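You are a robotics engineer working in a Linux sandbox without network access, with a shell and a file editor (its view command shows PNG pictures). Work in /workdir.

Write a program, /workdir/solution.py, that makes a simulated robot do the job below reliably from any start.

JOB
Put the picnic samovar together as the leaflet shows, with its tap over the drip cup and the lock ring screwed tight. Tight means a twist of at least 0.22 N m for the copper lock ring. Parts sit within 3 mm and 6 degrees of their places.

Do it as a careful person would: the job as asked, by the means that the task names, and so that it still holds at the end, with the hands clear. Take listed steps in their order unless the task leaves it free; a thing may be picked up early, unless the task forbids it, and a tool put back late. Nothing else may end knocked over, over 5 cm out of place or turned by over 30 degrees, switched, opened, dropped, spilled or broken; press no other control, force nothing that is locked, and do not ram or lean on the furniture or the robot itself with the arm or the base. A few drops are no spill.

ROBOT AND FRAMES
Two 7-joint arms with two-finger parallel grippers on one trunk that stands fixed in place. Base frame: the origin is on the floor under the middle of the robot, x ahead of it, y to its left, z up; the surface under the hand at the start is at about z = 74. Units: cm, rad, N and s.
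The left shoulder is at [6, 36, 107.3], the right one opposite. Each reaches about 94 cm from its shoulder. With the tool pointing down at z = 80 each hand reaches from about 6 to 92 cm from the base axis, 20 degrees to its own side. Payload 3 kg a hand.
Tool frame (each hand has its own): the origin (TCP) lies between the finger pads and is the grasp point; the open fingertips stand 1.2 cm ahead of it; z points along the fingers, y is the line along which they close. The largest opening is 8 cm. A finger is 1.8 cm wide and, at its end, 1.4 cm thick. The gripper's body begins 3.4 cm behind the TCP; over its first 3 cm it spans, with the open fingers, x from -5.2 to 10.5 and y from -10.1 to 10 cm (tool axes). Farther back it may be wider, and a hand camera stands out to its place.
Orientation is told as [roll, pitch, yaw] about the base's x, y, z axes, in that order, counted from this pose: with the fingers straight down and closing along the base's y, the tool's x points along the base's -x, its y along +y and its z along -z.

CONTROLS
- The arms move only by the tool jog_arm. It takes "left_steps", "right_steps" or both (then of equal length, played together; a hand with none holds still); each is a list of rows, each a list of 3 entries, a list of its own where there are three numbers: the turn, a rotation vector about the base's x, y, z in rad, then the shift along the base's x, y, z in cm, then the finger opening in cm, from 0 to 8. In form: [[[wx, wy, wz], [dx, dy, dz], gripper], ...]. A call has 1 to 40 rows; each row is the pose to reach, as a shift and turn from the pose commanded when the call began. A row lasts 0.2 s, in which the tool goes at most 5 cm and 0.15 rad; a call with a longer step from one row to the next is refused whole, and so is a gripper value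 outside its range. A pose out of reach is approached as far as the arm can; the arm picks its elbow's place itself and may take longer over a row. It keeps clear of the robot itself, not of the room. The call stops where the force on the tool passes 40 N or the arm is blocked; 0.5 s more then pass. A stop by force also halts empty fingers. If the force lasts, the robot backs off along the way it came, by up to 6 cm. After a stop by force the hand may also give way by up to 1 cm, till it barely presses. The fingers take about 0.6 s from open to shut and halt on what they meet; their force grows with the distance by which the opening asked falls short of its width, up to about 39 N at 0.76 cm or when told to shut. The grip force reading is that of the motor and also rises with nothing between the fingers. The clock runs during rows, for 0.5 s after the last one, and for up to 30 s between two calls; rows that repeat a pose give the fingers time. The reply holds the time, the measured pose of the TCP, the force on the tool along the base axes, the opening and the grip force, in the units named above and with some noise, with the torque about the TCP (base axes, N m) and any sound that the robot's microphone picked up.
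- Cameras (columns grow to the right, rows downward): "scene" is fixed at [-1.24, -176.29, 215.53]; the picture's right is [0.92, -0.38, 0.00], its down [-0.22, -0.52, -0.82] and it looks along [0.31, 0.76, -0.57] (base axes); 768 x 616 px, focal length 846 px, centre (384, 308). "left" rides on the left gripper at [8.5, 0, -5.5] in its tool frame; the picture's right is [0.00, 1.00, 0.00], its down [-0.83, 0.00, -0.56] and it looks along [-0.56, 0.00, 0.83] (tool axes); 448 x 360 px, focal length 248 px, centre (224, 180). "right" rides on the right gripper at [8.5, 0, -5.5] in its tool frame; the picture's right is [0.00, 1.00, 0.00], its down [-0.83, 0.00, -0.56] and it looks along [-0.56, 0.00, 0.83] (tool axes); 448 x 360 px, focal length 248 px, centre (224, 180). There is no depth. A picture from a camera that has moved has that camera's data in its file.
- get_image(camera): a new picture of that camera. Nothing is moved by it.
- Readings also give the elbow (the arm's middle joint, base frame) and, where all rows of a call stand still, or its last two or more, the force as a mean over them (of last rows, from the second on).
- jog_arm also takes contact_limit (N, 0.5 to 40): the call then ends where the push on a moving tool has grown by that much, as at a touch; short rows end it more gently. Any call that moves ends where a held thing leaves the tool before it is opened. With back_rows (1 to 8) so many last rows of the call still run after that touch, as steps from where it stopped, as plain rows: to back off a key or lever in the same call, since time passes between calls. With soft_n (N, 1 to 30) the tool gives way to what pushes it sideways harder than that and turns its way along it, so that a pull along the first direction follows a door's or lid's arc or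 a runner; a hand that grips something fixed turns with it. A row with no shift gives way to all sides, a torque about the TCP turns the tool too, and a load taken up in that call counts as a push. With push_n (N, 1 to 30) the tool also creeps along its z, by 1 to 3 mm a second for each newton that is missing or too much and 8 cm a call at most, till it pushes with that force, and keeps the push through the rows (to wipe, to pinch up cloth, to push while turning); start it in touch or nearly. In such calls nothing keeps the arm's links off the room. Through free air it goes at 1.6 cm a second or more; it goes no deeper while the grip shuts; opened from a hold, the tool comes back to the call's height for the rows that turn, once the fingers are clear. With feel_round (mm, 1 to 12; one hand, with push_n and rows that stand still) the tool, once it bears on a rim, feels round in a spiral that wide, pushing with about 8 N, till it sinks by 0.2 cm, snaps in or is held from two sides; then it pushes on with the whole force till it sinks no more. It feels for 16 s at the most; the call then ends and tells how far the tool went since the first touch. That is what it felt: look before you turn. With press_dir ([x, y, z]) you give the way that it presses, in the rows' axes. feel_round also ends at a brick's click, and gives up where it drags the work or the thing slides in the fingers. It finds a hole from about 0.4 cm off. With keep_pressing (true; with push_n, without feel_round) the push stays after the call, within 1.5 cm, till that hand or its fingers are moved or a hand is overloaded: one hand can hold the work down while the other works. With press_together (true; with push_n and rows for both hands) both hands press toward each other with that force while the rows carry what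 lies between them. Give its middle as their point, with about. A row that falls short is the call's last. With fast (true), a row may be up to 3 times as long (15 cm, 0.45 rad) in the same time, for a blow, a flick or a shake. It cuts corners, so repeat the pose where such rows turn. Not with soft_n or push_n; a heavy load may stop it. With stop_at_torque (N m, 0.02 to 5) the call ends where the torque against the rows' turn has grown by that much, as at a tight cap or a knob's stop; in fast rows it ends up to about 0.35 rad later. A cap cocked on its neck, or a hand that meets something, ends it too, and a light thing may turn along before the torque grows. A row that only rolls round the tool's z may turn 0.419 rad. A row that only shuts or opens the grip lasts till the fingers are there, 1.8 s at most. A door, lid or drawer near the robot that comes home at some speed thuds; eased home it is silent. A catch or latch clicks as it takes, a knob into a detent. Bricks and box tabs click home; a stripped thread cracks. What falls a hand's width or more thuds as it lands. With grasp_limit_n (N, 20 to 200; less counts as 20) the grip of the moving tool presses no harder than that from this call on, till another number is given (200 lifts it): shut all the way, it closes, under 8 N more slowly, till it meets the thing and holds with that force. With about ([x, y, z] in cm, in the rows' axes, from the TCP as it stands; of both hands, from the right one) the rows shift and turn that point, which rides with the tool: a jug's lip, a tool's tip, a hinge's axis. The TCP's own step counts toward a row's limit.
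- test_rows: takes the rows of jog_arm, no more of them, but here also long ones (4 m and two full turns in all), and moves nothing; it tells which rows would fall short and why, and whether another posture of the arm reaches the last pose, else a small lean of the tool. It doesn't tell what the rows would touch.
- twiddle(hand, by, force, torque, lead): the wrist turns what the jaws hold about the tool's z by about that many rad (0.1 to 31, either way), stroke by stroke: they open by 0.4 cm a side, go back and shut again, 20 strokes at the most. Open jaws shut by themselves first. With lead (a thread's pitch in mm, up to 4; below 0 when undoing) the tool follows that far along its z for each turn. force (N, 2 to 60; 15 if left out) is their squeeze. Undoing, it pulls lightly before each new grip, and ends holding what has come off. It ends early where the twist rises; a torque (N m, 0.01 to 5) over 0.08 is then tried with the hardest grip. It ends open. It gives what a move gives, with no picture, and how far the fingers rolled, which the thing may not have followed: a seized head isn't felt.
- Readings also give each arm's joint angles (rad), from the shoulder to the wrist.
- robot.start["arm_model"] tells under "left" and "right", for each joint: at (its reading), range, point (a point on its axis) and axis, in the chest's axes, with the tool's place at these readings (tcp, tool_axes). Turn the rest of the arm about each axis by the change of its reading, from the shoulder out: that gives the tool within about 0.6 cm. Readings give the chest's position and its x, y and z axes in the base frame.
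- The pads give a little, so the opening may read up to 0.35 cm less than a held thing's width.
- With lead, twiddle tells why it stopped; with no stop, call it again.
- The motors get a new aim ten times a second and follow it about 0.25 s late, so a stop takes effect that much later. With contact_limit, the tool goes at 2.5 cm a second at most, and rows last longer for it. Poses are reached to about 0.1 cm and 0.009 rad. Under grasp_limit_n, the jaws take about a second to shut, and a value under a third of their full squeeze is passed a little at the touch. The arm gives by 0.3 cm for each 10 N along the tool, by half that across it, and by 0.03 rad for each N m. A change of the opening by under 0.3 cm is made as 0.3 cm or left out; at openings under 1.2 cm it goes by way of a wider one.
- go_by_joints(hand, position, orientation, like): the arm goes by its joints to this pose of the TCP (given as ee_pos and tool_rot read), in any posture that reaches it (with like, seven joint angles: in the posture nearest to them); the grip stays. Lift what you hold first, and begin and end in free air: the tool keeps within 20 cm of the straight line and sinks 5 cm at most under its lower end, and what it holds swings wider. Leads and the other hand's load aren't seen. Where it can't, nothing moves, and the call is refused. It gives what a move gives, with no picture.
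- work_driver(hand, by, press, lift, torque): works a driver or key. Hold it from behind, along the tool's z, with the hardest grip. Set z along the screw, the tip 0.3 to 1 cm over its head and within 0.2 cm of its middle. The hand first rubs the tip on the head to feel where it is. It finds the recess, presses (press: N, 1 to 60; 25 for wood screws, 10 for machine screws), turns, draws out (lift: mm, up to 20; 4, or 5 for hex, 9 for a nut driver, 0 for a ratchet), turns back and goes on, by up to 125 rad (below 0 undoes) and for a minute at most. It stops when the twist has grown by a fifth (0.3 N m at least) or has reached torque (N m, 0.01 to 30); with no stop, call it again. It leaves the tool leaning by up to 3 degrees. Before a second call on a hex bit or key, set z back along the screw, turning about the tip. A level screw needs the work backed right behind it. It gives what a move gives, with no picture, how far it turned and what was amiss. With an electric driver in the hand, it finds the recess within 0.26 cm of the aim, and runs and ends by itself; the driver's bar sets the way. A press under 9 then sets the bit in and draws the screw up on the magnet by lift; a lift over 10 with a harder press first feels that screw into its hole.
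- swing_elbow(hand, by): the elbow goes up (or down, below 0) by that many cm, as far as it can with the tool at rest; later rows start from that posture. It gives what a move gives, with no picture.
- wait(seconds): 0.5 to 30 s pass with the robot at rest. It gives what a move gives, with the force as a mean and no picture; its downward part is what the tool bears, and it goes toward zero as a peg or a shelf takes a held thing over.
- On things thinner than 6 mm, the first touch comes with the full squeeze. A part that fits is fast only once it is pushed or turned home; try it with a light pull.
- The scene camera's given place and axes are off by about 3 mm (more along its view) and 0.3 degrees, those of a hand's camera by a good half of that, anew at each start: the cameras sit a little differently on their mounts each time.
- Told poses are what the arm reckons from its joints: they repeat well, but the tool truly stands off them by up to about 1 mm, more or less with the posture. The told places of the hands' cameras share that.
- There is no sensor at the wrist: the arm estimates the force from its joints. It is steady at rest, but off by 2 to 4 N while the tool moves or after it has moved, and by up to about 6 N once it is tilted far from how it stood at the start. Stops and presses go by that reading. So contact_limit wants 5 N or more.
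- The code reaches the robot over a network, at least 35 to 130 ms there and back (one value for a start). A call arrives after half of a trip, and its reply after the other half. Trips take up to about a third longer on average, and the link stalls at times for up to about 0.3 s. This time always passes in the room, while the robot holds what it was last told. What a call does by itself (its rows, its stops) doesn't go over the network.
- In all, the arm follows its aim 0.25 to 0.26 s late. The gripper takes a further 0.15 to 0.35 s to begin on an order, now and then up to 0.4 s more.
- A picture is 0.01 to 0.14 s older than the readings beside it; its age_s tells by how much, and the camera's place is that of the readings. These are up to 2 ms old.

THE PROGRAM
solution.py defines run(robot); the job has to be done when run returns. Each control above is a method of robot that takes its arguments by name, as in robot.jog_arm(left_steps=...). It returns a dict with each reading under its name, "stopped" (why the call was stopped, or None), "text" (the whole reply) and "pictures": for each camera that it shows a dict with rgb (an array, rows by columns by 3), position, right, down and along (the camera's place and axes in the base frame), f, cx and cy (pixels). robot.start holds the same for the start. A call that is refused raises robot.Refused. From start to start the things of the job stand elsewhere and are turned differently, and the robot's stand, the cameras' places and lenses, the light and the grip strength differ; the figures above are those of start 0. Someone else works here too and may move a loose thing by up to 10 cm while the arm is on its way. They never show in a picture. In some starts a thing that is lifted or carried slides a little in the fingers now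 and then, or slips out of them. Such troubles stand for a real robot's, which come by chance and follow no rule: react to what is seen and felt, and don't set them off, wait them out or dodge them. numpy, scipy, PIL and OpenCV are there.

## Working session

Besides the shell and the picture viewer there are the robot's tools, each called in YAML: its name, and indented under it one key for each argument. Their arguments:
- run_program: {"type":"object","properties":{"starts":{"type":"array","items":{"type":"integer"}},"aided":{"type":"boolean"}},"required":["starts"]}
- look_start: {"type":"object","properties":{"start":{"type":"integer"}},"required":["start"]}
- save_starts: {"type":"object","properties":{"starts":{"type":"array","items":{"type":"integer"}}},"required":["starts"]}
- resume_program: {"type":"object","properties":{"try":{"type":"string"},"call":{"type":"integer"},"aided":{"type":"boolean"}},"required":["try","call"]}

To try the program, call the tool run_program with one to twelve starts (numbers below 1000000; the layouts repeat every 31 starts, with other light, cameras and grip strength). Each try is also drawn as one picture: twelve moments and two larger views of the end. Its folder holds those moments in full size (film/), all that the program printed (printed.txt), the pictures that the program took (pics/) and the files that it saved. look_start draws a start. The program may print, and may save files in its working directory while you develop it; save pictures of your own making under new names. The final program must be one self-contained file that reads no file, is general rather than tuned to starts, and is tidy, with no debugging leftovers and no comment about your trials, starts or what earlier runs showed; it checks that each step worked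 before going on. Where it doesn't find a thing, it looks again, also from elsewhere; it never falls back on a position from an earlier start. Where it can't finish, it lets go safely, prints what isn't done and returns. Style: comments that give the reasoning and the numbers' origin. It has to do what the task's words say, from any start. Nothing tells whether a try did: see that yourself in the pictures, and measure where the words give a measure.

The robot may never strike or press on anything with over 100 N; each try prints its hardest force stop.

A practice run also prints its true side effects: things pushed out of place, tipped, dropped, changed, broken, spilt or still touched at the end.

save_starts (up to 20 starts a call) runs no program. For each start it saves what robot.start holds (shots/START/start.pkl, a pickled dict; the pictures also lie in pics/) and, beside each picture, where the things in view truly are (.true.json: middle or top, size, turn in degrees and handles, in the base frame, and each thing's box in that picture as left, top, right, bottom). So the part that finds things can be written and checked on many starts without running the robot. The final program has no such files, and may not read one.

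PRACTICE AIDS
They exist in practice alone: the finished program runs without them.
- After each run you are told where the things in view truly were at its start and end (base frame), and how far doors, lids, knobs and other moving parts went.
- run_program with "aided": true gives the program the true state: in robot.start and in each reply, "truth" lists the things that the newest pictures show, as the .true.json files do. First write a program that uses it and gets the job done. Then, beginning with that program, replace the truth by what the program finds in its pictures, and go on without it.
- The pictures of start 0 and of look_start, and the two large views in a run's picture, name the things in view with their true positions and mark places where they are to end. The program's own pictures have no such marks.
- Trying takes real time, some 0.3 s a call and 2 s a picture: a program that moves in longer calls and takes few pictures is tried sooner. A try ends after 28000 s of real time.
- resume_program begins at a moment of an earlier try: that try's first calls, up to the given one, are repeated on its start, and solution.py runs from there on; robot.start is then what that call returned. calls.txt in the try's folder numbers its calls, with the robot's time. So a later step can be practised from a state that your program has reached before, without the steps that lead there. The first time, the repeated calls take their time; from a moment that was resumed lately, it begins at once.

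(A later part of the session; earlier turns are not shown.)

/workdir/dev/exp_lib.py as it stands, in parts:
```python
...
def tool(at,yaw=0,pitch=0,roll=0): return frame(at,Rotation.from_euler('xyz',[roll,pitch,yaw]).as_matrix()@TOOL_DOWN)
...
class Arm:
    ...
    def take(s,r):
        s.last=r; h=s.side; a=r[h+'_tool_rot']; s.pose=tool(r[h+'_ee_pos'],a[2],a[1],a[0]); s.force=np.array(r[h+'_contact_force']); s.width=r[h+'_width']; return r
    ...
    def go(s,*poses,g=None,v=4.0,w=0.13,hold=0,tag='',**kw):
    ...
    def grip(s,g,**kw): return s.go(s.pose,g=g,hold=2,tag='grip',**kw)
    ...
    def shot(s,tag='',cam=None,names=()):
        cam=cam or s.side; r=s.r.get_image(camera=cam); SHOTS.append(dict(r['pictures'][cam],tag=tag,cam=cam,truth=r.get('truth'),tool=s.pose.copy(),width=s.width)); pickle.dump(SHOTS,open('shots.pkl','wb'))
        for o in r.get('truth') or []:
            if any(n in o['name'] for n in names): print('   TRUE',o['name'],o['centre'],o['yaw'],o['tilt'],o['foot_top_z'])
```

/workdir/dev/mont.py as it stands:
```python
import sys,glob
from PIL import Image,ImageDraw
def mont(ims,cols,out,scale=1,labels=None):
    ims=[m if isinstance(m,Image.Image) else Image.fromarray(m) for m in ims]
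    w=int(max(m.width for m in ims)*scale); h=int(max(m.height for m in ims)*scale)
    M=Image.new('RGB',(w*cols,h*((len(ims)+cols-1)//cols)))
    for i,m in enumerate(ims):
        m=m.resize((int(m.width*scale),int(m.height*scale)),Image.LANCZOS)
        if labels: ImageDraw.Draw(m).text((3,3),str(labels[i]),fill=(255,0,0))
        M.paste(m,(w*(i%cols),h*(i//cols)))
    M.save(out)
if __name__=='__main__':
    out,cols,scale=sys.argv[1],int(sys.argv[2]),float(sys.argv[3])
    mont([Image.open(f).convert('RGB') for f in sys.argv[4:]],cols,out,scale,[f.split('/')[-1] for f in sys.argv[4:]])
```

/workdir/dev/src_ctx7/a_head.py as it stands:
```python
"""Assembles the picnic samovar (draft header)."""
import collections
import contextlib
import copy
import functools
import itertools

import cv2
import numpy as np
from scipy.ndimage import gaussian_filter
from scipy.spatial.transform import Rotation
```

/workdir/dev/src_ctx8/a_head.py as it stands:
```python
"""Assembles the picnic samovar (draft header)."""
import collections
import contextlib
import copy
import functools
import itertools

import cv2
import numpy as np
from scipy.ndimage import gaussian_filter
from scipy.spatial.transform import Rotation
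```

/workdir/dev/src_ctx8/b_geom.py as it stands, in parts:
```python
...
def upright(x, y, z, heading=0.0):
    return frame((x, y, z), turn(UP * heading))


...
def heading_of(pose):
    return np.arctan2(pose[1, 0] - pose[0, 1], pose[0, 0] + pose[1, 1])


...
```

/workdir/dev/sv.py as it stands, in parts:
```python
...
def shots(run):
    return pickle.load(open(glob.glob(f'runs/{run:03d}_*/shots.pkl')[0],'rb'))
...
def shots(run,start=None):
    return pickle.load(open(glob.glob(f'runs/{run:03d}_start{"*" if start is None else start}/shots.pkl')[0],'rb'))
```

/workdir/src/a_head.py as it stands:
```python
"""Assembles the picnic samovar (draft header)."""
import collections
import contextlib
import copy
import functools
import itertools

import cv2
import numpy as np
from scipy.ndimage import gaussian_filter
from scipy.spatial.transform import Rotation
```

```bash
cd /workdir && grep -n "" runs/028_start17/log.txt | awk -F'[][]' '{split($2,a," "); if (a[1]>=355 && a[1]<=392) print}' | cut -c1-260
```

```text
804:[355   629]   jog_ l 3  [63.42, 34.69, 75.94] [0.007, 0.0, 0.009] F [0.1, 1.0, -0.1] w 5.54 31.2  
805:[356   630]   jog_ l 3  [63.4, 34.71, 77.45] [0.007, 0.0, 0.009] F [-0.3, 2.0, -1.2] w 5.54 31.0  
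806:[356   630] WAY_OUT [0. 0. 0.]
807:[356   630] PUT left 
808:[357   634]   jog_ l 17  [73.12, -0.91, 99.8] [0.002, 0.0, -0.405] F [-1.3, 1.2, -0.4] w 5.54 31.1  
809:[358   636]   jog_ l 2  [73.09, -0.9, 99.87] [0.007, -0.009, -0.405] F [-0.4, 1.1, 0.2] w 5.54 30.9  
810:[359   636]   look 92 left
811:[359   636]     fit ring* [92] s0.06 sup 0.68 sh 1.00 n175 [73.11 -0.88 98.52] h-23.7 t0.5 d[-0.02  0.03 -0.01] ERR [ 0.01 -0.08  0.02] h0.0 tt0
812:[359   636]     fit ring* [92] s0.35 sup 0.69 sh 1.00 n175 [73.1  -0.88 98.52] h-23.7 t0.5 d[-0.02  0.03 -0.01] ERR [ 0.   -0.08  0.02] h0.0 tt0
813:[359   636]     fit tank [92] s0.2 sup 0.59 sh 0.50 n478 [73.01 -0.91 79.22] h-8.2 t0.0 d[-0.13 -0.03  0.02] ERR [-0.13 -0.11  0.02] h-0.2 tt0
814:[360   637]   jog_ l 4  [73.12, -0.93, 97.17] [0.01, 0.003, -0.395] F [-0.5, 2.3, 0.6] w 5.54 31.1  
815:[361   637]   look 93 left
816:[361   637]     fit ring* [93] s0.06 sup 0.73 sh 1.00 n175 [73.08 -0.89 95.83] h-23.1 t0.4 d[-0.04  0.01 -0.  ] ERR [-0.02 -0.09  0.03] h0.0 tt0
817:[361   637]     fit ring* [93] s0.35 sup 0.73 sh 1.00 n176 [73.15 -0.9  95.79] h-23.2 t0.3 d[ 0.02  0.   -0.04] ERR [ 0.05 -0.1  -0.01] h0.0 tt0
818:[361   637]     fit tank [92, 93] s0.08 sup 0.61 sh 0.46 n850 [73.01 -0.93 79.2 ] h-8.2 t0.0 d[-0.   -0.01  0.  ] ERR [-0.14 -0.13  0.  ] h-0.2 tt0
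819:[362   639]   jog_ l 2  [73.02, -0.92, 96.78] [0.01, 0.003, -0.395] F [0.4, 1.7, 0.1] w 5.54 31.0  
820:[363   642]   jog_ l 13 {'contact_limit': 6} [73.09, -0.93, 94.45] [0.012, -0.005, -0.394] F [0.1, 1.5, -0.5] w 5.54 30.6 stopped in row 13 (left hand): the force on the tool changed by as much as was asked; the commanded pose now lies on the row's line, a
821:[363   642] LET_GO left 
822:[364   643]   jog_ l 3  [73.09, -0.93, 94.45] [0.012, -0.005, -0.394] F [-1.3, 1.2, 0.0] w 7.55 0.0  
823:[365   645]   jog_ l 5  [73.11, -0.94, 99.53] [0.012, -0.005, -0.394] F [-1.6, 0.8, 1.2] w 7.55 0.0  
824:[365   645] INSPECT ring left
825:[366   645]   look 94 left
826:[366   645]     fit tank [94] s0.1 sup 0.63 sh 0.51 n484 [73.01 -0.88 79.22] h-8.3 t0.0 d[0.01 0.04 0.02] ERR [-0.13 -0.09  0.02] h-0.3 tt0
827:[366   645]     fit ring [94] s0.15 sup 0.83 sh 0.73 n132 [73.08 -0.87 93.12] h-23.1 t0.3 d[0.06 0.01 0.02] ERR [-0.12 -0.07  0.02] h0.0 tt0
828:[366   645] CHECK_SEAT ring off [0.06 0.02 0.  ] askew -0.0
829:[366   645] TIGHTEN
830:[367   649]   jog_ l 13  [46.04, 39.94, 105.01] [0.001, -0.002, -0.005] F [-1.2, 0.0, 1.7] w 7.55 0.1  
831:[368   651]   jog_ l 2  [45.91, 40.04, 104.99] [0.002, -0.002, 0.004] F [-1.0, 0.3, 1.5] w 7.55 0.0  
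832:[368   651] HOLD_TANK right 
833:[369   655]   jog_ r 16  [71.17, -13.81, 93.55] [0.002, -1.098, 1.426] F [0.8, -2.9, -2.3] w 7.94 0.0  
834:[370   656]   jog_ r 3  [71.09, -13.99, 91.57] [0.003, -1.098, 1.424] F [-0.3, -3.4, -1.9] w 7.94 0.1  
835:[371   656]   look 95 right
836:[371   656]     fit tank [95] s0.25 sup 0.53 sh 0.85 n463 [73.2  -0.77 79.22] h-7.5 t0.0 d[0.19 0.12 0.02] ERR [0.06 0.03 0.02] h0.5 tt0
837:[372   657]   jog_ r 3  [71.87, -11.14, 90.19] [-0.013, -1.1, 1.449] F [1.1, -4.4, -1.9] w 7.94 0.0  
838:[373   659]   jog_ r 7 {'contact_limit': 8} [72.12, -8.46, 88.79] [0.005, -1.103, 1.433] F [1.0, -3.9, -1.1] w 7.94 0.2  
839:[374   661]   jog_ r 3  [72.13, -8.47, 88.84] [-0.011, -1.103, 1.449] F [0.4, -4.4, -0.8] w 5.61 16.8  
840:[375   662]   jog_ r 2  [72.16, -8.57, 88.81] [0.005, -1.098, 1.436] F [-1.1, -5.0, -2.3] w 5.61 17.0  
841:[376   665]   jog_ l 13  [73.21, -0.73, 100.39] [0.002, -0.002, 0.831] F [-0.9, 1.8, 1.1] w 7.55 0.0  
842:[377   666]   jog_ l 2  [73.31, -0.77, 100.49] [-0.007, 0.005, 0.818] F [-0.7, 2.2, 0.4] w 7.55 0.1  
843:[378   666]   look 96 left
844:[378   666]     fit ring [96] s0.1 sup 0.15 sh 0.69 n125 [73.41 -0.69 93.19] h-22.3 t0.0 d[0.15 0.07 0.09] ERR [-1.19  0.21  0.19] h0.0 tt5
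845:[379   667]   jog_ l 3 {'grasp_limit_n': 200} [73.31, -0.77, 100.49] [-0.007, 0.005, 0.818] F [-0.7, 2.2, 0.5] w 7.55 0.1  
846:[380   669]   jog_ l 6  [73.28, -0.75, 106.49] [-0.007, 0.005, 0.818] F [0.0, 1.2, -0.6] w 7.55 0.0  
847:[380   669] FREE_TANK right
848:[381   670]   jog_ r 3  [72.19, -8.52, 88.75] [0.024, -1.096, 1.422] F [1.0, -3.7, -2.1] w 8.01 0.2  
849:[382   672]   jog_ r 4  [71.48, -13.8, 91.5] [0.019, -1.098, 1.422] F [0.0, -2.8, -1.3] w 8.01 0.0  
850:[383   673]   jog_ r 1  [71.49, -13.83, 93.6] [0.023, -1.096, 1.421] F [-0.3, -3.1, -2.6] w 8.01 0.1  
851:[384   676]   jog_ r 16  [46.03, -40.02, 105.01] [0.0, -0.005, 0.0] F [1.4, -0.6, 0.1] w 8.01 0.0  
852:[385   678]   jog_ r 2  [46.05, -39.99, 105.0] [0.0, -0.004, 0.0] F [1.2, -0.4, -0.1] w 8.01 0.1  
853:[385   678] MISHAP in tighten the ring is not where it was
854:[385   678] FREE_HANDS
855:[386   678]   jog_ l 2  [73.29, -0.76, 106.48] [-0.007, 0.005, 0.818] F [0.8, 2.1, 0.1] w 7.55 0.2  
856:[387   679]   jog_ r 2  [46.05, -39.99, 105.0] [0.0, -0.005, 0.0] F [1.4, -0.5, 0.1] w 8.01 0.0  
857:[387   679] SURVEY ring
858:[388   683]   jog_ l 13  [45.99, 40.05, 104.99] [-0.005, 0.0, -0.001] F [0.7, 0.0, 1.2] w 7.55 0.1  
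859:[389   684]   jog_ l 2  [46.0, 39.96, 105.04] [0.005, 0.002, 0.0] F [0.2, 0.7, 1.1] w 7.55 0.0  
860:[390   685]   jog_ r 5  [60.06, -31.95, 104.03] [-0.001, 0.007, 0.0] F [0.4, -0.9, -2.3] w 8.01 0.1  
861:[391   686]   jog_ r 2  [59.93, -32.08, 104.03] [0.0, 0.004, 0.0] F [0.7, 0.0, -2.0] w 8.01 0.0  
862:[392   686]   look 97 right
```

```bash
cd /workdir && grep -n "" runs/028_start15/log.txt | awk -F'[][]' '{split($2,a," "); if (a[1]>=366 && a[1]<=470) print}' | grep "jog" | cut -c1-170 | head -90; cat runs/028_start15/printed.txt | head; ls runs/028_start15 | head -20; sed -n 360,380p runs/028_start15/calls.txt | cut -c1-300
```

```text
775:[366   647]   jog_ r 4  [75.24, -3.82, 96.4] [0.0, 0.006, -3.073] F [-3.0, 0.0, 0.3] w 7.55 0.1  
776:[367   648]   jog_ r 5 {'contact_limit': 8} [75.19, -3.82, 94.52] [0.004, -0.002, -3.074] F [-1.4, -0.7, 0.8] w 7.55 0.1  
777:[368   650]   jog_ r 3 {'grasp_limit_n': 20} [75.2, -3.85, 94.52] [0.005, -0.004, -3.075] F [-2.2, -2.9, 1.4] w 5.48 17.9  
778:[369   658]   jog_ r 32 {'stop_at_torque': 0.25} [75.28, -3.86, 94.4] [0.002, 0.0, -0.893] F [-1.1, -2.0, 2.6] w 5.4 15.3  
779:[370   660]   jog_ r 3  [75.2, -3.79, 94.31] [0.0, 0.002, -0.887] F [-2.3, -0.2, 0.7] w 6.51 0.2  
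780:[371   667]   jog_ r 32  [75.29, -3.75, 94.35] [-0.002, 0.004, -3.073] F [-0.9, -0.6, -1.1] w 6.51 0.0  
781:[372   668]   jog_ r 3 {'grasp_limit_n': 20} [75.29, -3.8, 94.34] [-0.002, 0.004, -3.073] F [-1.1, -0.7, -1.6] w 5.48 18.2  
782:[373   670]   jog_ r 32 {'stop_at_torque': 0.25} [75.28, -3.83, 94.33] [-0.002, 0.0, 2.911] F [-2.0, -2.0, 2.3] w 5.48 18.1 stopped in row 3 (right hand): the torque 
783:[374   672]   jog_ r 8  [75.28, -3.83, 94.33] [-0.002, 0.0, 2.868] F [-2.0, 0.2, 1.4] w 5.48 17.8  
784:[375   674]   jog_ r 3  [75.28, -3.83, 94.33] [-0.002, 0.0, 2.868] F [-1.9, 0.3, 1.3] w 6.47 0.0  
785:[376   675]   jog_ r 3  [75.28, -3.83, 94.33] [-0.002, 0.0, 2.868] F [-1.3, -1.3, -1.2] w 6.47 0.0  
786:[377   677]   jog_ r 4  [75.23, -3.78, 94.28] [-0.002, 0.002, -3.072] F [0.5, -0.9, 0.6] w 6.47 0.1  
787:[378   678]   jog_ r 3 {'grasp_limit_n': 200} [75.25, -3.98, 94.34] [-0.002, 0.003, -3.07] F [0.3, -3.1, 0.6] w 5.59 26.2  
788:[379   685]   jog_ r 32 {'stop_at_torque': 0.25} [75.42, -3.93, 94.32] [0.0, -0.005, -0.891] F [0.2, -8.0, 1.7] w 5.55 25.8  
789:[380   687]   jog_ r 3  [75.26, -3.63, 94.12] [0.0, -0.005, -0.892] F [-1.4, -1.6, -1.0] w 6.55 0.1  
790:[381   694]   jog_ r 32  [75.2, -3.83, 94.23] [0.005, 0.007, -3.069] F [0.4, -2.5, 1.7] w 6.55 0.0  
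791:[382   696]   jog_ r 3 {'grasp_limit_n': 200} [75.28, -3.92, 94.3] [0.002, 0.003, -3.072] F [-0.9, -4.3, 2.2] w 5.59 25.9  
792:[383   704]   jog_ r 32 {'stop_at_torque': 0.25} [75.25, -3.92, 94.17] [0.0, -0.007, -0.887] F [-0.9, -5.9, 3.4] w 5.55 25.8  
793:[384   706]   jog_ r 3  [75.32, -3.96, 94.16] [0.002, -0.004, -0.886] F [-0.7, -2.3, 0.1] w 6.55 0.2  
794:[385   714]   jog_ r 32  [75.08, -3.56, 93.84] [0.002, 0.004, -3.077] F [-2.1, -1.2, -0.6] w 6.55 0.0  
795:[386   715]   jog_ r 3 {'grasp_limit_n': 200} [75.16, -3.77, 93.87] [0.005, 0.005, -3.077] F [-3.7, -4.2, 0.6] w 5.44 25.7  
796:[387   725]   jog_ r 32 {'stop_at_torque': 0.25} [75.29, -3.73, 93.87] [0.004, -0.005, -0.89] F [1.2, -3.4, 0.2] w 5.4 25.2  
797:[388   726]   jog_ r 3  [75.21, -3.64, 93.87] [-0.004, 0.002, -0.89] F [-1.9, -0.4, 2.8] w 6.51 0.0  
798:[389   733]   jog_ r 32  [75.17, -3.78, 93.96] [0.0, -0.005, -3.07] F [-0.8, -0.8, -2.2] w 6.51 0.0  
799:[390   735]   jog_ r 3 {'grasp_limit_n': 200} [75.23, -3.82, 93.99] [0.0, -0.005, -3.072] F [-1.6, -3.3, 0.3] w 5.48 26.2  
800:[391   744]   jog_ r 40 {'stop_at_torque': 0.25} [75.22, -3.86, 93.88] [-0.009, 0.002, 1.665] F [-0.7, -3.5, -0.4] w 5.48 25.3  
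801:[392   746]   jog_ r 40 {'stop_at_torque': 0.25} [75.34, -3.86, 93.87] [0.0, 0.004, 1.443] F [-0.3, -3.5, -0.4] w 5.48 25.4 stopped in row 7 (right hand): the torque 
802:[393   748]   jog_ r 8  [75.34, -3.87, 93.87] [0.0, 0.002, 1.41] F [0.3, -1.8, -1.0] w 5.44 25.1  
803:[394   750]   jog_ r 3  [75.34, -3.87, 93.87] [0.0, 0.002, 1.401] F [0.2, -1.0, -0.9] w 6.44 0.1  
804:[395   751]   jog_ r 3  [75.34, -3.87, 93.87] [0.0, 0.002, 1.401] F [0.2, -1.0, -0.8] w 6.44 0.1  
805:[396   755]   jog_ r 15  [75.23, -3.73, 93.78] [0.002, 0.001, -3.072] F [-0.4, -1.0, -0.9] w 6.44 0.1  
806:[397   756]   jog_ r 3 {'grasp_limit_n': 200} [75.26, -3.87, 93.84] [0.005, 0.003, -3.068] F [-0.7, -3.1, -0.3] w 5.55 26.1  
807:[398   764]   jog_ r 40 {'stop_at_torque': 0.25} [75.23, -3.77, 93.83] [-0.007, -0.002, 2.182] F [0.4, -1.5, -1.0] w 5.55 25.9 stopped in row 28 (right hand): the tor
808:[399   767]   jog_ r 8  [75.21, -3.78, 93.83] [-0.007, 0.0, 2.154] F [-1.5, 0.3, -1.0] w 5.51 25.9  
809:[400   768]   jog_ r 3  [75.21, -3.78, 93.83] [-0.007, 0.0, 2.145] F [-0.7, -0.5, -0.9] w 6.51 0.1  
810:[401   770]   jog_ r 3  [75.2, -3.78, 93.83] [-0.007, 0.0, 2.145] F [-0.7, -0.5, -0.8] w 6.51 0.1  
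811:[402   772]   jog_ r 9  [75.28, -3.79, 93.83] [0.005, 0.002, -3.072] F [0.0, -1.2, -0.9] w 6.51 0.0  
812:[403   774]   jog_ r 3 {'grasp_limit_n': 200} [75.32, -3.86, 93.81] [0.007, 0.002, -3.072] F [0.3, -4.5, -1.1] w 5.51 26.1  
813:[404   775]   jog_ r 40 {'stop_at_torque': 0.25} [75.36, -3.91, 93.82] [0.002, 0.005, -3.101] F [1.2, -1.4, 0.3] w 5.51 24.9 stopped in row 2 (right hand): the torque
814:[405   777]   jog_ r 8  [75.32, -3.9, 93.82] [0.004, 0.005, -3.133] F [1.1, -1.6, -0.8] w 5.48 24.6  
815:[406   778]   jog_ r 3  [75.32, -3.91, 93.82] [0.004, 0.005, -3.133] F [1.1, -1.4, -0.9] w 6.47 0.0  
816:[407   780]   jog_ r 3  [75.32, -3.91, 93.82] [0.004, 0.005, -3.133] F [1.1, -1.5, -0.8] w 6.47 0.0  
817:[408   780]   jog_ r 2  [75.24, -3.8, 93.84] [-0.007, -0.002, -3.077] F [0.5, 0.3, -0.1] w 6.47 0.1  
818:[409   782]   jog_ r 3 {'grasp_limit_n': 200} [75.24, -3.8, 93.84] [-0.007, -0.002, -3.077] F [0.4, 0.3, -0.1] w 7.47 0.1  
819:[410   784]   jog_ r 6  [75.25, -3.84, 99.83] [-0.007, -0.002, -3.077] F [-0.4, 0.0, 0.1] w 7.47 0.0  
821:[411   785]   jog_ l 3  [75.06, 4.16, 88.79] [-0.012, -1.092, -1.531] F [-3.5, -1.4, 1.5] w 7.99 0.0  
822:[412   787]   jog_ l 5  [74.88, 9.45, 91.56] [-0.012, -1.092, -1.531] F [-2.6, -1.2, 1.7] w 7.99 0.0  
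823:[413   791]   jog_ l 16  [46.02, 40.09, 104.97] [0.002, -0.002, -0.002] F [-1.8, -0.1, -0.3] w 7.99 0.0  
824:[414   792]   jog_ l 2  [46.05, 39.94, 105.07] [-0.007, 0.0, -0.004] F [-1.3, 0.2, -0.6] w 7.99 0.0  
828:[416   795]   jog_ l 2  [46.03, 39.98, 105.1] [-0.002, -0.001, -0.002] F [-1.7, 0.3, 1.3] w 7.99 0.0  
829:[417   797]   jog_ r 4  [75.24, -3.73, 103.98] [-0.007, -0.002, -3.077] F [-0.9, -0.2, 0.8] w 7.47 0.1  
831:[418   803]   jog_ r 27  [59.99, -32.09, 104.11] [0.003, 0.0, 0.003] F [0.3, 0.1, -0.8] w 7.99 0.1  
832:[419   804]   jog_ r 2  [60.0, -31.97, 103.92] [0.002, 0.002, -0.002] F [0.1, 0.0, 0.4] w 7.99 0.0  
834:[421   806]   jog_ l 5  [60.03, 29.94, 103.94] [0.0, 0.003, 0.0] F [-3.0, 1.2, -0.8] w 7.99 0.0  
835:[422   806]   jog_ l 2  [60.04, 30.05, 104.05] [0.0, 0.002, 0.0] F [-2.6, 1.4, -0.3] w 7.99 0.1  
837:[424   808]   jog_ r 5  [45.95, -40.03, 104.93] [0.004, -0.002, -0.002] F [-0.1, -0.1, 0.1] w 7.99 0.0  
838:[425   809]   jog_ r 2  [46.12, -39.94, 105.03] [-0.007, 0.002, 0.007] F [-0.4, -0.1, -1.4] w 7.99 0.0  
839:[426   811]   jog_ l 8  [59.89, 0.93, 103.96] [0.003, -0.005, 0.003] F [-0.4, 0.3, 0.0] w 7.99 0.1  
840:[427   812]   jog_ l 2  [60.01, 1.03, 104.0] [0.0, 0.003, 0.002] F [-0.9, 1.1, 0.0] w 7.99 0.1  
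856:[429   822]   jog_ l 16  [74.63, 9.16, 98.08] [0.012, -1.103, -1.529] F [-2.2, -1.6, 1.9] w 7.99 0.1  
857:[430   824]   jog_ l 5  [74.67, 9.17, 91.46] [-0.009, -1.101, -1.508] F [-2.2, -0.1, 1.5] w 7.99 0.0  
860:[432   825]   jog_ l 2  [75.02, 6.56, 90.21] [0.009, -1.103, -1.541] F [-2.0, 0.7, 0.1] w 7.99 0.0  
861:[433   827]   jog_ l 7 {'contact_limit': 8} [75.06, 3.91, 88.81] [-0.009, -1.093, -1.527] F [-2.4, -0.4, 1.0] w 7.99 0.0  
862:[434   829]   jog_ l 3  [75.08, 3.93, 88.8] [-0.01, -1.093, -1.526] F [-2.2, -0.4, 1.2] w 5.66 18.9  
863:[435   830]   jog_ l 4  [75.0, 3.95, 88.8] [-0.005, -1.103, -1.517] F [-2.3, -0.4, 0.7] w 5.66 18.9  
864:[436   836]   jog_ r 27  [75.35, -3.88, 99.85] [0.007, 0.0, -3.074] F [-0.6, -1.8, 0.1] w 7.47 0.1  
865:[437   837]   jog_ r 2  [75.45, -3.92, 99.86] [-0.002, 0.002, -3.075] F [-1.9, -1.6, -0.4] w 7.47 0.1  
868:[439   839]   jog_ r 4  [75.41, -4.01, 95.94] [-0.002, 0.002, -3.075] F [-2.2, -1.3, -0.6] w 7.47 0.1  
869:[440   840]   jog_ r 6 {'contact_limit': 8} [75.46, -3.89, 93.79] [-0.004, -0.007, -3.075] F [-1.0, -3.5, -0.5] w 7.47 0.1  
870:[441   843]   jog_ r 3 {'grasp_limit_n': 20} [75.44, -3.97, 93.78] [-0.004, -0.007, -3.075] F [-0.6, -3.2, -0.2] w 5.51 18.2  
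871:[442   845]   jog_ r 40 {'stop_at_torque': 0.25} [75.43, -3.97, 93.78] [0.0, -0.007, 3.062] F [1.9, -0.2, 0.4] w 5.4 15.7 stopped in row 6 (right hand): the torque gr
872:[443   847]   jog_ r 8  [75.42, -3.97, 93.78] [0.0, -0.007, 3.042] F [0.6, 0.1, 0.5] w 5.4 15.4  
873:[444   848]   jog_ r 3  [75.42, -3.97, 93.77] [0.0, -0.007, 3.033] F [1.0, 0.2, 0.9] w 6.51 0.3  
874:[445   850]   jog_ r 3  [75.42, -3.97, 93.78] [0.0, -0.007, 3.033] F [1.1, 0.2, 0.8] w 6.51 0.1  
875:[446   851]   jog_ r 3  [75.45, -3.92, 93.85] [0.002, 0.004, -3.075] F [-2.9, -0.8, -0.7] w 6.51 0.0  
876:[447   852]   jog_ r 3 {'grasp_limit_n': 200} [75.45, -3.95, 93.85] [0.0, 0.003, -3.077] F [-2.8, -0.9, -0.2] w 5.55 25.7  
877:[448   854]   jog_ r 40 {'stop_at_torque': 0.25} [75.46, -3.96, 93.85] [0.0, 0.002, -3.098] F [-1.4, -0.9, -0.2] w 5.51 26.0 stopped in row 2 (right hand): the torque
878:[449   856]   jog_ r 8  [75.46, -3.96, 93.85] [0.0, 0.002, -3.128] F [-1.5, -1.4, -1.4] w 5.48 24.7  
879:[450   857]   jog_ r 3  [75.46, -3.96, 93.85] [0.0, 0.002, -3.128] F [-1.5, -1.3, -1.4] w 6.47 0.1  
880:[451   858]   jog_ r 3  [75.46, -3.96, 93.85] [0.0, 0.002, -3.128] F [-1.5, -1.3, -1.4] w 6.47 0.0  
881:[452   859]   jog_ r 2  [75.46, -3.95, 93.85] [0.0, 0.001, -3.077] F [-1.6, -0.2, -1.0] w 6.47 0.0  
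882:[453   861]   jog_ r 3 {'grasp_limit_n': 200} [75.46, -3.96, 93.85] [0.0, 0.001, -3.079] F [-1.8, -0.2, -0.9] w 5.51 25.7  
883:[454   862]   jog_ r 40 {'stop_at_torque': 0.25} [75.46, -3.97, 93.84] [0.0, 0.002, 3.14] F [0.5, 1.2, 0.3] w 5.48 24.6 stopped in row 3 (right hand): the torque grew
884:[455   864]   jog_ r 8  [75.46, -3.97, 93.84] [0.0, 0.002, 3.114] F [-0.2, 0.2, 0.9] w 5.44 23.8  
885:[456   866]   jog_ r 3  [75.46, -3.97, 93.84] [0.0, 0.002, 3.112] F [-0.1, 0.1, 0.8] w 6.55 0.1  
886:[457   867]   jog_ r 3  [75.46, -3.97, 93.84] [0.0, 0.002, 3.112] F [-0.2, 0.1, 0.8] w 6.55 0.0  
887:[458   868]   jog_ r 2  [75.46, -3.94, 93.86] [0.0, 0.001, -3.077] F [-1.5, -0.7, -0.1] w 6.55 0.1  
888:[459   870]   jog_ r 3 {'grasp_limit_n': 200} [75.46, -3.96, 93.86] [0.0, 0.001, -3.077] F [-1.2, -0.5, 0.2] w 5.51 25.7  
889:[460   871]   jog_ r 40 {'stop_at_torque': 0.25} [75.46, -3.96, 93.85] [0.0, 0.0, -3.101] F [0.5, -0.8, 0.2] w 5.51 26.0 stopped in row 3 (right hand): the torque gre
890:[461   873]   jog_ r 8  [75.47, -3.97, 93.84] [0.0, -0.001, -3.138] F [-1.3, -1.8, -0.2] w 5.51 25.8  
forced drop drawer
the drawer slipped out of the fingers; trying again
forced drop tank
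the tank slipped out of the fingers; trying again
forced drop lid
the lid slipped out of the fingers; trying again
the lock ring does not come tight; trying again
forced drop crown
the crown slipped out of the fingers; trying again
forced drop cover
calls.txt
film
film.png
log.txt
pics
printed.txt
shots.pkl
solution.py
360 635.7 s jog_arm
361 637.2 s jog_arm
362 638.2 s jog_arm
363 644.3 s jog_arm
364 645.3 s jog_arm
365 645.4 s get_image
366 646.8 s jog_arm
367 648.4 s jog_arm
368 650.4 s jog_arm
369 658.2 s jog_arm
370 659.8 s jog_arm
371 666.8 s jog_arm
372 668.5 s jog_arm
373 670.0 s jog_arm
374 672.1 s jog_arm
375 673.7 s jog_arm
376 675.4 s jog_arm
377 676.8 s jog_arm
378 678.2 s jog_arm
379 685.2 s jog_arm
380 686.6 s jog_arm
```

```bash
cd /workdir && cat dev/sv.py | head -50; ls -la runs/028_start17/shots.pkl; ls runs/028_start17/pics | sed -n 185,200p
```

```text
from data import *
import glob
def shots(run):
    return pickle.load(open(glob.glob(f'runs/{run:03d}_*/shots.pkl')[0],'rb'))
def vw(s):
    v=View(s['picture'],s['tool'],s['width'],s['mount']); v.raw=s['picture']['rgb']; return v
def show(run,idx,out='dev/a.png',size=(620,480),names=None,truth=False,crop=False):
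    S=shots(run); ims=[]
    for i in idx:
        s=S[i]; v=vw(s); P=dict(s['poses'])
        if s['held']: P[s['held']]=s['tool']@s['grip']
        for n,p,_ in s['fits']:
            if n in SHAPES: P[n]=p
        if truth: P.update({n:t[0] for n,t in s['truth'].items()})
        th=[(SHAPES[n],p) for n,p in P.items() if names is None or n in names]
        im=overlay(v,th,size=size,crop=crop,others=[(SHAPES[n],p) for n,p in P.items() if names is not None and n not in names]) if th else cv2.resize(v.raw,None,fx=size[0]/448,fy=size[0]/448)[::-1,::-1].copy()
        cv2.putText(im,f'{i} c{s["call"]}',(4,16),0,0.5,(255,255,0),1); ims.append(im)
    return ims

def shots(run,start=None):
    return pickle.load(open(glob.glob(f'runs/{run:03d}_start{"*" if start is None else start}/shots.pkl')[0],'rb'))
-rw-r--r-- 1 agent agent 63526069 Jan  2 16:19 runs/028_start17/shots.pkl
389_left.json
389_left.png
391_left.json
391_left.png
394_left.json
394_left.png
399_left.json
399_left.png
401_left.json
401_left.png
406_left.json
406_left.png
411_right.json
411_right.png
419_left.json
419_left.png
```

```bash
cd /workdir && cat > dev/t.py <<'E'
import sys; sys.path.append('dev')
from sv import *
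from mont import *
S=shots(28,17)
np.set_printoptions(suppress=True,precision=2)
for i in (94,95,96,97,99,100,101):
    s=S[i]; print(i,s['call'],s['cam'],{n:(t[0][:3,3],round(np.degrees(heading_of(t[0])),1),t[1]) for n,t in s['truth'].items() if n in('tank','ring','foot','lid','key')})
ims=[cv2.resize(np.array(S[i]['picture']['rgb'])[::-1,::-1].copy(),None,fx=1.5,fy=1.5) for i in (94,95,96,100)]
mont(ims,2,'dev/a.png')
E
python dev/t.py
```

```text
94 366 left {'foot': (array([73.03, -0.75, 74.  ]), np.float64(-9.0), 0), 'tank': (array([73.14, -0.8 , 79.2 ]), np.float64(-8.0), 0), 'lid': (array([73.2, -0.7, 89.9]), np.float64(21.0), 0), 'key': (array([64.8,  0.4, 81.8]), np.float64(-9.0), 0), 'ring': (array([73.2, -0.8, 93.1]), np.float64(-26.0), 0)}
95 371 right {'foot': (array([73.03, -0.75, 74.  ]), np.float64(-9.0), 0), 'tank': (array([73.14, -0.8 , 79.2 ]), np.float64(-8.0), 0), 'lid': (array([73.2, -0.7, 89.9]), np.float64(21.0), 0), 'key': (array([64.8,  0.4, 81.8]), np.float64(-9.0), 0), 'ring': (array([73.2, -0.8, 93.1]), np.float64(-26.0), 0)}
96 378 left {'foot': (array([73.24, -0.68, 74.  ]), np.float64(-8.0), 0), 'tank': (array([73.97, -0.84, 78.9 ]), np.float64(-15.0), 5), 'lid': (array([74.4, -0.9, 89.5]), np.float64(13.0), 5), 'key': (array([65.6,  1.4, 82.7]), np.float64(-3.0), 5), 'ring': (array([74.6, -0.9, 93. ]), np.float64(-32.0), 5)}
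97 392 right {'foot': (array([73.24, -0.68, 74.  ]), np.float64(-8.0), 0), 'tank': (array([73.4 , -0.65, 79.2 ]), np.float64(-13.0), 0), 'lid': (array([73.5, -0.7, 89.9]), np.float64(15.0), 0), 'key': (array([65.2,  1.3, 81.8]), np.float64(-2.0), 0), 'ring': (array([73.4, -0.7, 93.1]), np.float64(-31.0), 0)}
99 400 left {'foot': (array([73.24, -0.68, 74.  ]), np.float64(-8.0), 0), 'tank': (array([73.4 , -0.65, 79.2 ]), np.float64(-13.0), 0), 'lid': (array([73.5, -0.7, 89.9]), np.float64(15.0), 0), 'key': (array([65.2,  1.3, 81.8]), np.float64(-2.0), 0), 'ring': (array([73.4, -0.7, 93.1]), np.float64(-31.0), 0)}
100 405 right {'foot': (array([73.24, -0.68, 74.  ]), np.float64(-8.0), 0), 'tank': (array([73.4 , -0.65, 79.2 ]), np.float64(-13.0), 0), 'lid': (array([73.5, -0.7, 89.9]), np.float64(15.0), 0), 'key': (array([65.2,  1.3, 81.8]), np.float64(-2.0), 0), 'ring': (array([73.4, -0.7, 93.1]), np.float64(-31.0), 0)}
101 412 left {'foot': (array([73.24, -0.68, 74.  ]), np.float64(-8.0), 0), 'tank': (array([73.45, -0.75, 79.2 ]), np.float64(-7.0), 0), 'lid': (array([73.6, -0.7, 89.9]), np.float64(21.0), 0), 'key': (array([65. ,  0.3, 81.8]), np.float64(6.0), 0), 'ring': (array([73.5, -0.7, 93.1]), np.float64(-25.0), 0)}
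```

View /workdir/dev/a.png

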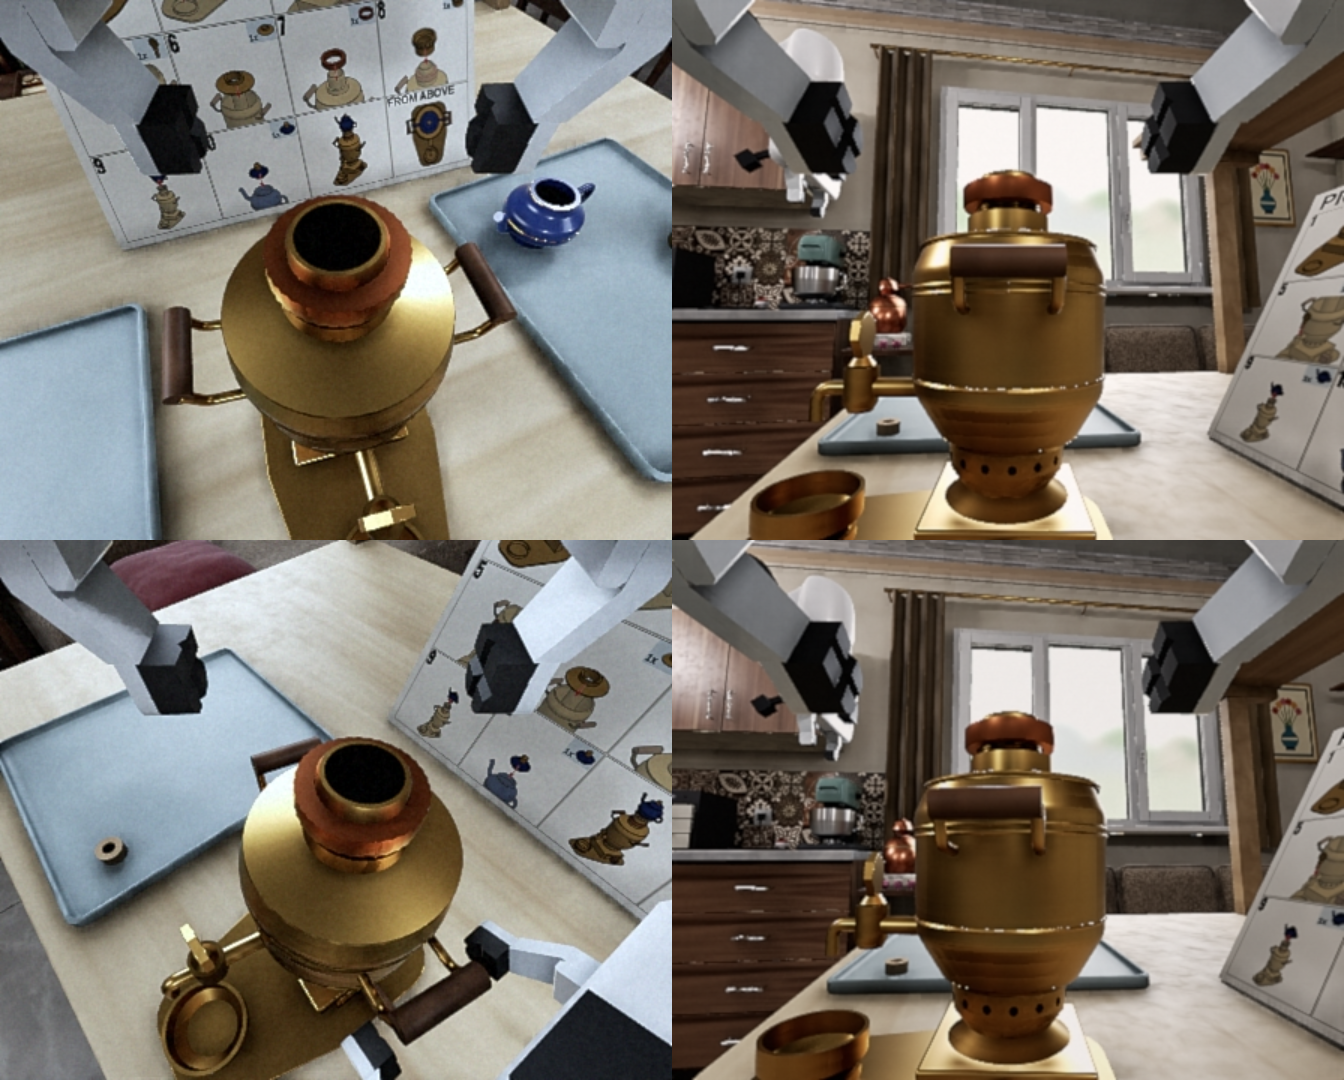

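```bash
cd /workdir && cat runs/028_start17/printed.txt; for d in runs/02[3-8]_*; do l=$(awk '/HOLD_TANK/{f=1;c=0} f&&/jog_/{c++; if(c==5||c==6) printf "%s %s | ", $(NF-1), $NF} /fit ring/&&f{print $0; f=0}' $d/log.txt | sed 's/\[ *[0-9]* *[0-9]*\] *fit ring//' | cut -c1-200); [ -n "$l" ] && echo "$d $l"; done
```

```text
forced drop cup
the cup slipped out of the fingers; trying again
forced drop drawer
the drawer slipped out of the fingers; trying again
forced drop pot
the pot slipped out of the fingers; trying again
forced drop lid
the lid slipped out of the fingers; trying again
the ring is not where it was; trying again
calls 569 time 1024.9 pictures 130
runs/024_start0 5.66 19.1 | 5.66 19.7 |  [51] s0.1 sup 0.79 sh 0.72 n128 [75.03 -0.22 93.04] h-22.8 t0.0 d[ 0.09 -0.18 -0.06] ERR [ 0.03  0.08 -0.06] h0.0 tt0
runs/024_start11 5.68 17.7 | 5.68 17.8 |  [144] s0.1 sup 0.78 sh 0.72 n128 [73.89  0.33 93.13] h126.5 t0.0 d[ 0.   -0.11  0.03] ERR [ 0.09 -0.07  0.03] h0.0 tt0
runs/024_start3 5.69 18.8 | 5.69 18.2 |  [51] s0.1 sup 0.70 sh 0.74 n133 [76.49  0.87 93.12] h-26.4 t0.0 d[-0.04  0.02  0.02] ERR [-0.01  0.07  0.02] h-0.0 tt0
runs/024_start4 5.64 19.5 | 5.64 19.8 |  [59] s0.1 sup 0.67 sh 0.76 n135 [74.09 -1.37 93.05] h-21.8 t0.0 d[ 0.03 -0.32 -0.05] ERR [ 0.09  0.03 -0.05] h0.0 tt0
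runs/024_start6 5.67 22.2 | 5.67 21.8 |  [205] s0.1 sup 0.69 sh 0.71 n127 [72.62 -6.31 93.16] h-134.6 t0.0 d[-0.08 -0.11  0.06] ERR [ 0.02 -0.01  0.06] h-0.0 tt0
runs/024_start7 5.66 22.7 | 5.66 22.6 |  [124] s0.1 sup 0.67 sh 0.70 n126 [74.5   4.14 92.93] h-2.4 t0.0 d[-0.14 -0.13 -0.17] ERR [-0.1  -0.06 -0.17] h-0.0 tt0
runs/024_start9 5.68 20.2 | 5.68 20.0 |  [126] s0.1 sup 0.65 sh 0.74 n133 [75.59  0.21 93.03] h74.3 t0.0 d[-0.05 -0.02 -0.07] ERR [-0.01  0.01 -0.07] h0.0 tt0
runs/028_start1 5.66 26.6 | 5.66 26.1 |  [90] s0.1 sup 0.68 sh 0.74 n133 [73.8  -2.9  93.01] h-11.6 t0.0 d[-0.05 -0.14 -0.09] ERR [-0.   -0.1  -0.09] h0.0 tt0
runs/028_start13 5.63 21.4 | 5.63 20.5 |  [96] s0.1 sup 0.81 sh 0.65 n117 [72.55 -7.1  93.11] h-10.3 t0.0 d[-0.16 -0.08  0.01] ERR [-0.05  0.    0.01] h-0.0 tt0
runs/028_start15 5.7 18.2 | 5.7 18.4 |  [89] s0.1 sup 0.68 sh 0.74 n132 [75.24 -3.81 93.15] h-14.4 t0.0 d[ 0.02 -0.04  0.05] ERR [ 0.04 -0.01  0.05] h0.0 tt0
5.66 18.9 | 5.66 18.9 |  [94] s0.1 sup 0.66 sh 0.63 n114 [75.43 -3.95 92.51] h-12.9 t0.0 d[ 0.01 -0.06  0.01] ERR [ 0.03 -0.05  0.01] h0.0 tt0
runs/028_start17 5.61 16.8 | 5.61 17.0 |  [96] s0.1 sup 0.15 sh 0.69 n125 [73.41 -0.69 93.19] h-22.3 t0.0 d[0.15 0.07 0.09] ERR [-1.19  0.21  0.19] h0.0 tt5
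5.65 18.6 | 5.65 18.3 |  [101] s0.1 sup 0.69 sh 0.73 n131 [73.43 -0.77 93.05] h-20.9 t0.0 d[-0.01 -0.19 -0.05] ERR [-0.07 -0.07 -0.05] h0.0 tt0
runs/028_start19 5.67 19.0 | 5.67 19.7 |  [131] s0.1 sup 0.74 sh 0.73 n131 [73.12 -2.12 93.12] h-31.6 t0.0 d[-0.03 -0.    0.02] ERR [-0.08  0.08  0.02] h-0.0 tt0
runs/028_start2 5.67 21.7 | 5.67 20.9 |  [51] s0.1 sup 0.71 sh 0.73 n131 [75.02 -0.1  93.06] h-21.8 t0.0 d[-0.05 -0.1  -0.04] ERR [ 0.02 -0.1  -0.04] h-0.0 tt0
runs/028_start5 40 N'] | 40 N'] |  [102] s0.1 sup 0.74 sh 0.73 n131 [75.27 -2.34 93.05] h53.4 t0.0 d[-0.01  0.02 -0.05] ERR [-0.03 -0.04 -0.05] h-0.0 tt0awk: fatal: cannot open file `runs/023_start12/log.txt' for reading: No such file or directory
awk: fatal: cannot open file `runs/025_start2/log.txt' for reading: No such file or directory
awk: fatal: cannot open file `runs/026_start2/log.txt' for reading: No such file or directory
awk: fatal: cannot open file `runs/027_start6/log.txt' for reading: No such file or directory
```

```bash
cd /workdir && cat dev/exp_lib.py | head -60; cat dev/drop.py; ls runs; grep -n "arm_model" -r dev/*.py | head
```

```text
import pickle
np.set_printoptions(suppress=True,precision=2,linewidth=200)
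def tool(at,yaw=0,pitch=0,roll=0): return frame(at,Rotation.from_euler('xyz',[roll,pitch,yaw]).as_matrix()@TOOL_DOWN)
SHOTS=[]
class Arm:
    def __init__(s,robot,side):
        s.r,s.side=robot,side; s.take(robot.start); s.g=8.0 if s.width>7.8 else 0
    def take(s,r):
        s.last=r; h=s.side; a=r[h+'_tool_rot']; s.pose=tool(r[h+'_ee_pos'],a[2],a[1],a[0]); s.force=np.array(r[h+'_contact_force']); s.width=r[h+'_width']; return r
    def log(s,tag,r):
        h=s.side
        print(f"{tag:10s}",h[0],r['time'],r[h+'_ee_pos'],r[h+'_tool_rot'],'F',r[h+'_contact_force'],'T',r[h+'_torque'],'w',r[h+'_width'],r[h+'_gripper_force'],r['stopped'] or '',[l for l in r['text'].split('\n') if not l.startswith(('left','right','chest','time'))] or '')
    def go(s,*poses,g=None,v=4.0,w=0.13,hold=0,tag='',**kw):
        s.g=s.g if g is None else g; path=[]; a=s.pose
        for b in poses:
            d=b[:3,3]-a[:3,3]; rv=turn_vector(b[:3,:3]@a[:3,:3].T); n=max(1,int(np.ceil(max(np.linalg.norm(d)/v,np.linalg.norm(rv)/w))))
            path+=[frame(a[:3,3]+d*k/n,turn(rv*k/n)@a[:3,:3]) for k in range(1,n+1)]; a=b
        path+=[a]*hold
        for k in range(0,len(path),40):
            rows=[[turn_vector(p[:3,:3]@s.pose[:3,:3].T).tolist(),(p[:3,3]-s.pose[:3,3]).tolist(),s.g] for p in path[k:k+40]]
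            r=s.take(s.r.jog_arm(**{s.side+'_steps':rows},**kw))
            if r['stopped']: break
        s.log(tag,r); return r
    def grip(s,g,**kw): return s.go(s.pose,g=g,hold=2,tag='grip',**kw)
    def by(s,d,**kw): return s.go(shifted(s.pose,d),**kw)
    def over(s,p,z,**kw):
        a=s.pose.copy(); a[2,3]=max(z,a[2,3]); b=p.copy(); b[2,3]=max(z,p[2,3]); return s.go(a,b,p,**kw)
    def shot(s,tag='',cam=None,names=()):
        cam=cam or s.side; r=s.r.get_image(camera=cam); SHOTS.append(dict(r['pictures'][cam],tag=tag,cam=cam,truth=r.get('truth'),tool=s.pose.copy(),width=s.width)); pickle.dump(SHOTS,open('shots.pkl','wb'))
        for o in r.get('truth') or []:
            if any(n in o['name'] for n in names): print('   TRUE',o['name'],o['centre'],o['yaw'],o['tilt'],o['foot_top_z'])


# ======== forced drops (development only): the fingers open part way through a carry
_CONFIG = @CONFIG@
_DROP = {}
_get = _Robot.__getattr__
def _dropping(s, k):
    f = _get(s, k)
    if k != "jog_arm": return f
    def call(**kw):
        h = "left" if "left_steps" in kw else "right"; arm = _JOB[0].arms[h == "right"]; rows = kw[h + "_steps"]
        if arm.held not in _DROP or len(kw) > 1 or arm.opening > 0: return f(**kw)
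        if _ST.get("src") is not arm.source: _ST["src"], _ST["went"] = arm.source, 0
        prev = np.zeros(3)
        for i, row in enumerate(rows):
            _ST["went"] += np.linalg.norm(row[1] - prev); prev = np.array(row[1])
            if _ST["went"] > _DROP[arm.held] and i < len(rows) - 1:
                rows = rows[:i + 2] + [rows[i + 1]] * 2; w = min(arm.width + 1.5, 8)
                r = f(**{h + "_steps": [[a, b, w if j >= i else c] for j, (a, b, c) in enumerate(rows)][:40]})
                _log("FORCED DROP", arm.held, round(_ST["went"]), "z", round((arm.pose @ arm.grip)[2, 3] + rows[-1][1][2], 1)); print("forced drop", arm.held)
                del _DROP[arm.held]; arm.opening = w
                return {**r, "stopped": "the held thing left the tool"}
        return f(**kw)
    return call
_Robot.__getattr__ = _dropping
_run2 = run
def run(robot):
    key = min(_CONFIG, key=lambda k: np.linalg.norm(np.subtract(k, robot.start["left_ee_pos"] + robot.start["right_ee_pos"])))
    _DROP.update(_CONFIG[key]); _log("DROPS", _DROP); _run2(robot)
002_start8
003_start0
004_start0
005_start0
006_start0
007_start0
008_start0
009_start0
010_start0
011_start0
013_start0
014_start0
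015_start1
015_start2
015_start3
015_start4
016_start1
016_start10
016_start11
016_start12
016_start2
016_start5
016_start6
016_start7
016_start8
016_start9
017_start0
018_start1
018_start12
018_start5
018_start8
019_start1
019_start12
019_start5
019_start8
020_start12
021_start12
022_start12
023_start12
024_start0
024_start10
024_start11
024_start13
024_start14
024_start15
024_start2
024_start3
024_start4
024_start6
024_start7
024_start9
025_start2
026_start2
027_start6
028_start1
028_start10
028_start13
028_start14
028_start15
028_start16
028_start17
028_start18
028_start19
028_start2
028_start5
028_start6
dev/core.py:836:        self.shoulder = carry(chest, robot.start["arm_model"][side]["point"][0])
dev/solution_keep.py:836:        self.shoulder = carry(chest, robot.start["arm_model"][side]["point"][0])
```

```bash
cd /workdir && cat src/a_head.py src/b_geom.py dev/exp_lib.py > solution.py && cat >> solution.py <<'E'

def run(robot):
    a=Arm(robot,'right'); a.g=7.5; c=np.array([75.24,-3.81,93.12+1.35]); lead=0.2/2/np.pi; first=-3.075
    def T(ang,h=0): return tool(c+[0,0,h],first-ang)
    def lg(tag,r): print(f"{tag:8s} yaw {r['right_tool_rot'][2]:.3f} z {r['right_ee_pos'][2]} Tz {r['right_torque'][2]:.2f} T {r['right_torque'][:2]} F {r['right_contact_force']} g {r['right_gripper_force']} Lf {r.get('left_contact_force')} {(r['stopped'] or '')[:18]}")
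    a.log=lg
    def angle(): return (first-a.last['right_tool_rot'][2]+0.5)%(2*np.pi)-0.5
    def W(): lg('wait',a.take(robot.wait(seconds=1.0)))
    a.go(T(0,2),T(0),v=1,hold=1,tag='down'); total=0
    for k in range(4):
        a.grip(0,grasp_limit_n=20)
        a.go(*[T(x,-lead*x) for x in np.linspace(0,4.1,5)[1:]],w=0.135,hold=1,tag='stroke',stop_at_torque=0.5); t=angle(); c[2]-=lead*t; total+=t
        a.grip(6.5); a.go(*[T(x) for x in np.linspace(t,0,5)[1:]],w=0.135,hold=1,tag='back')
    print('total',total)
    for k in range(3):
        a.grip(0,grasp_limit_n=20); t0=angle()
        r=a.go(*[T(x,-lead*(x-t0)) for x in np.linspace(t0,min(4.1,t0+1.5),3)[1:]],w=0.039,hold=1,tag='slow',stop_at_torque=0.25); t=angle(); c[2]-=lead*(t-t0); total+=t-t0; print('total',total)
        W()
        if r['stopped']:
            for j in range(4):
                a.go(a.pose@upright(0,0,0,0.02),w=0.009,hold=3,tag='wind')
            W()
        a.grip(6.5); W()
    for lim in (20,200,200):
        a.go(*[T(x) for x in np.linspace(angle(),0.5,5)[1:]],w=0.135,hold=1,tag='back'); W()
        a.grip(0,grasp_limit_n=lim); W()
        r=a.go(T(1.2),w=0.039,hold=1,tag='slow',stop_at_torque=0.25)
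        for j in range(5): a.go(a.pose@upright(0,0,0,0.025),w=0.009,hold=3,tag='wind')
        W(); W(); a.grip(6.5); W(); W()
    a.shot(names=('ring','tank','key'))
E
```

```text
(no output)
```

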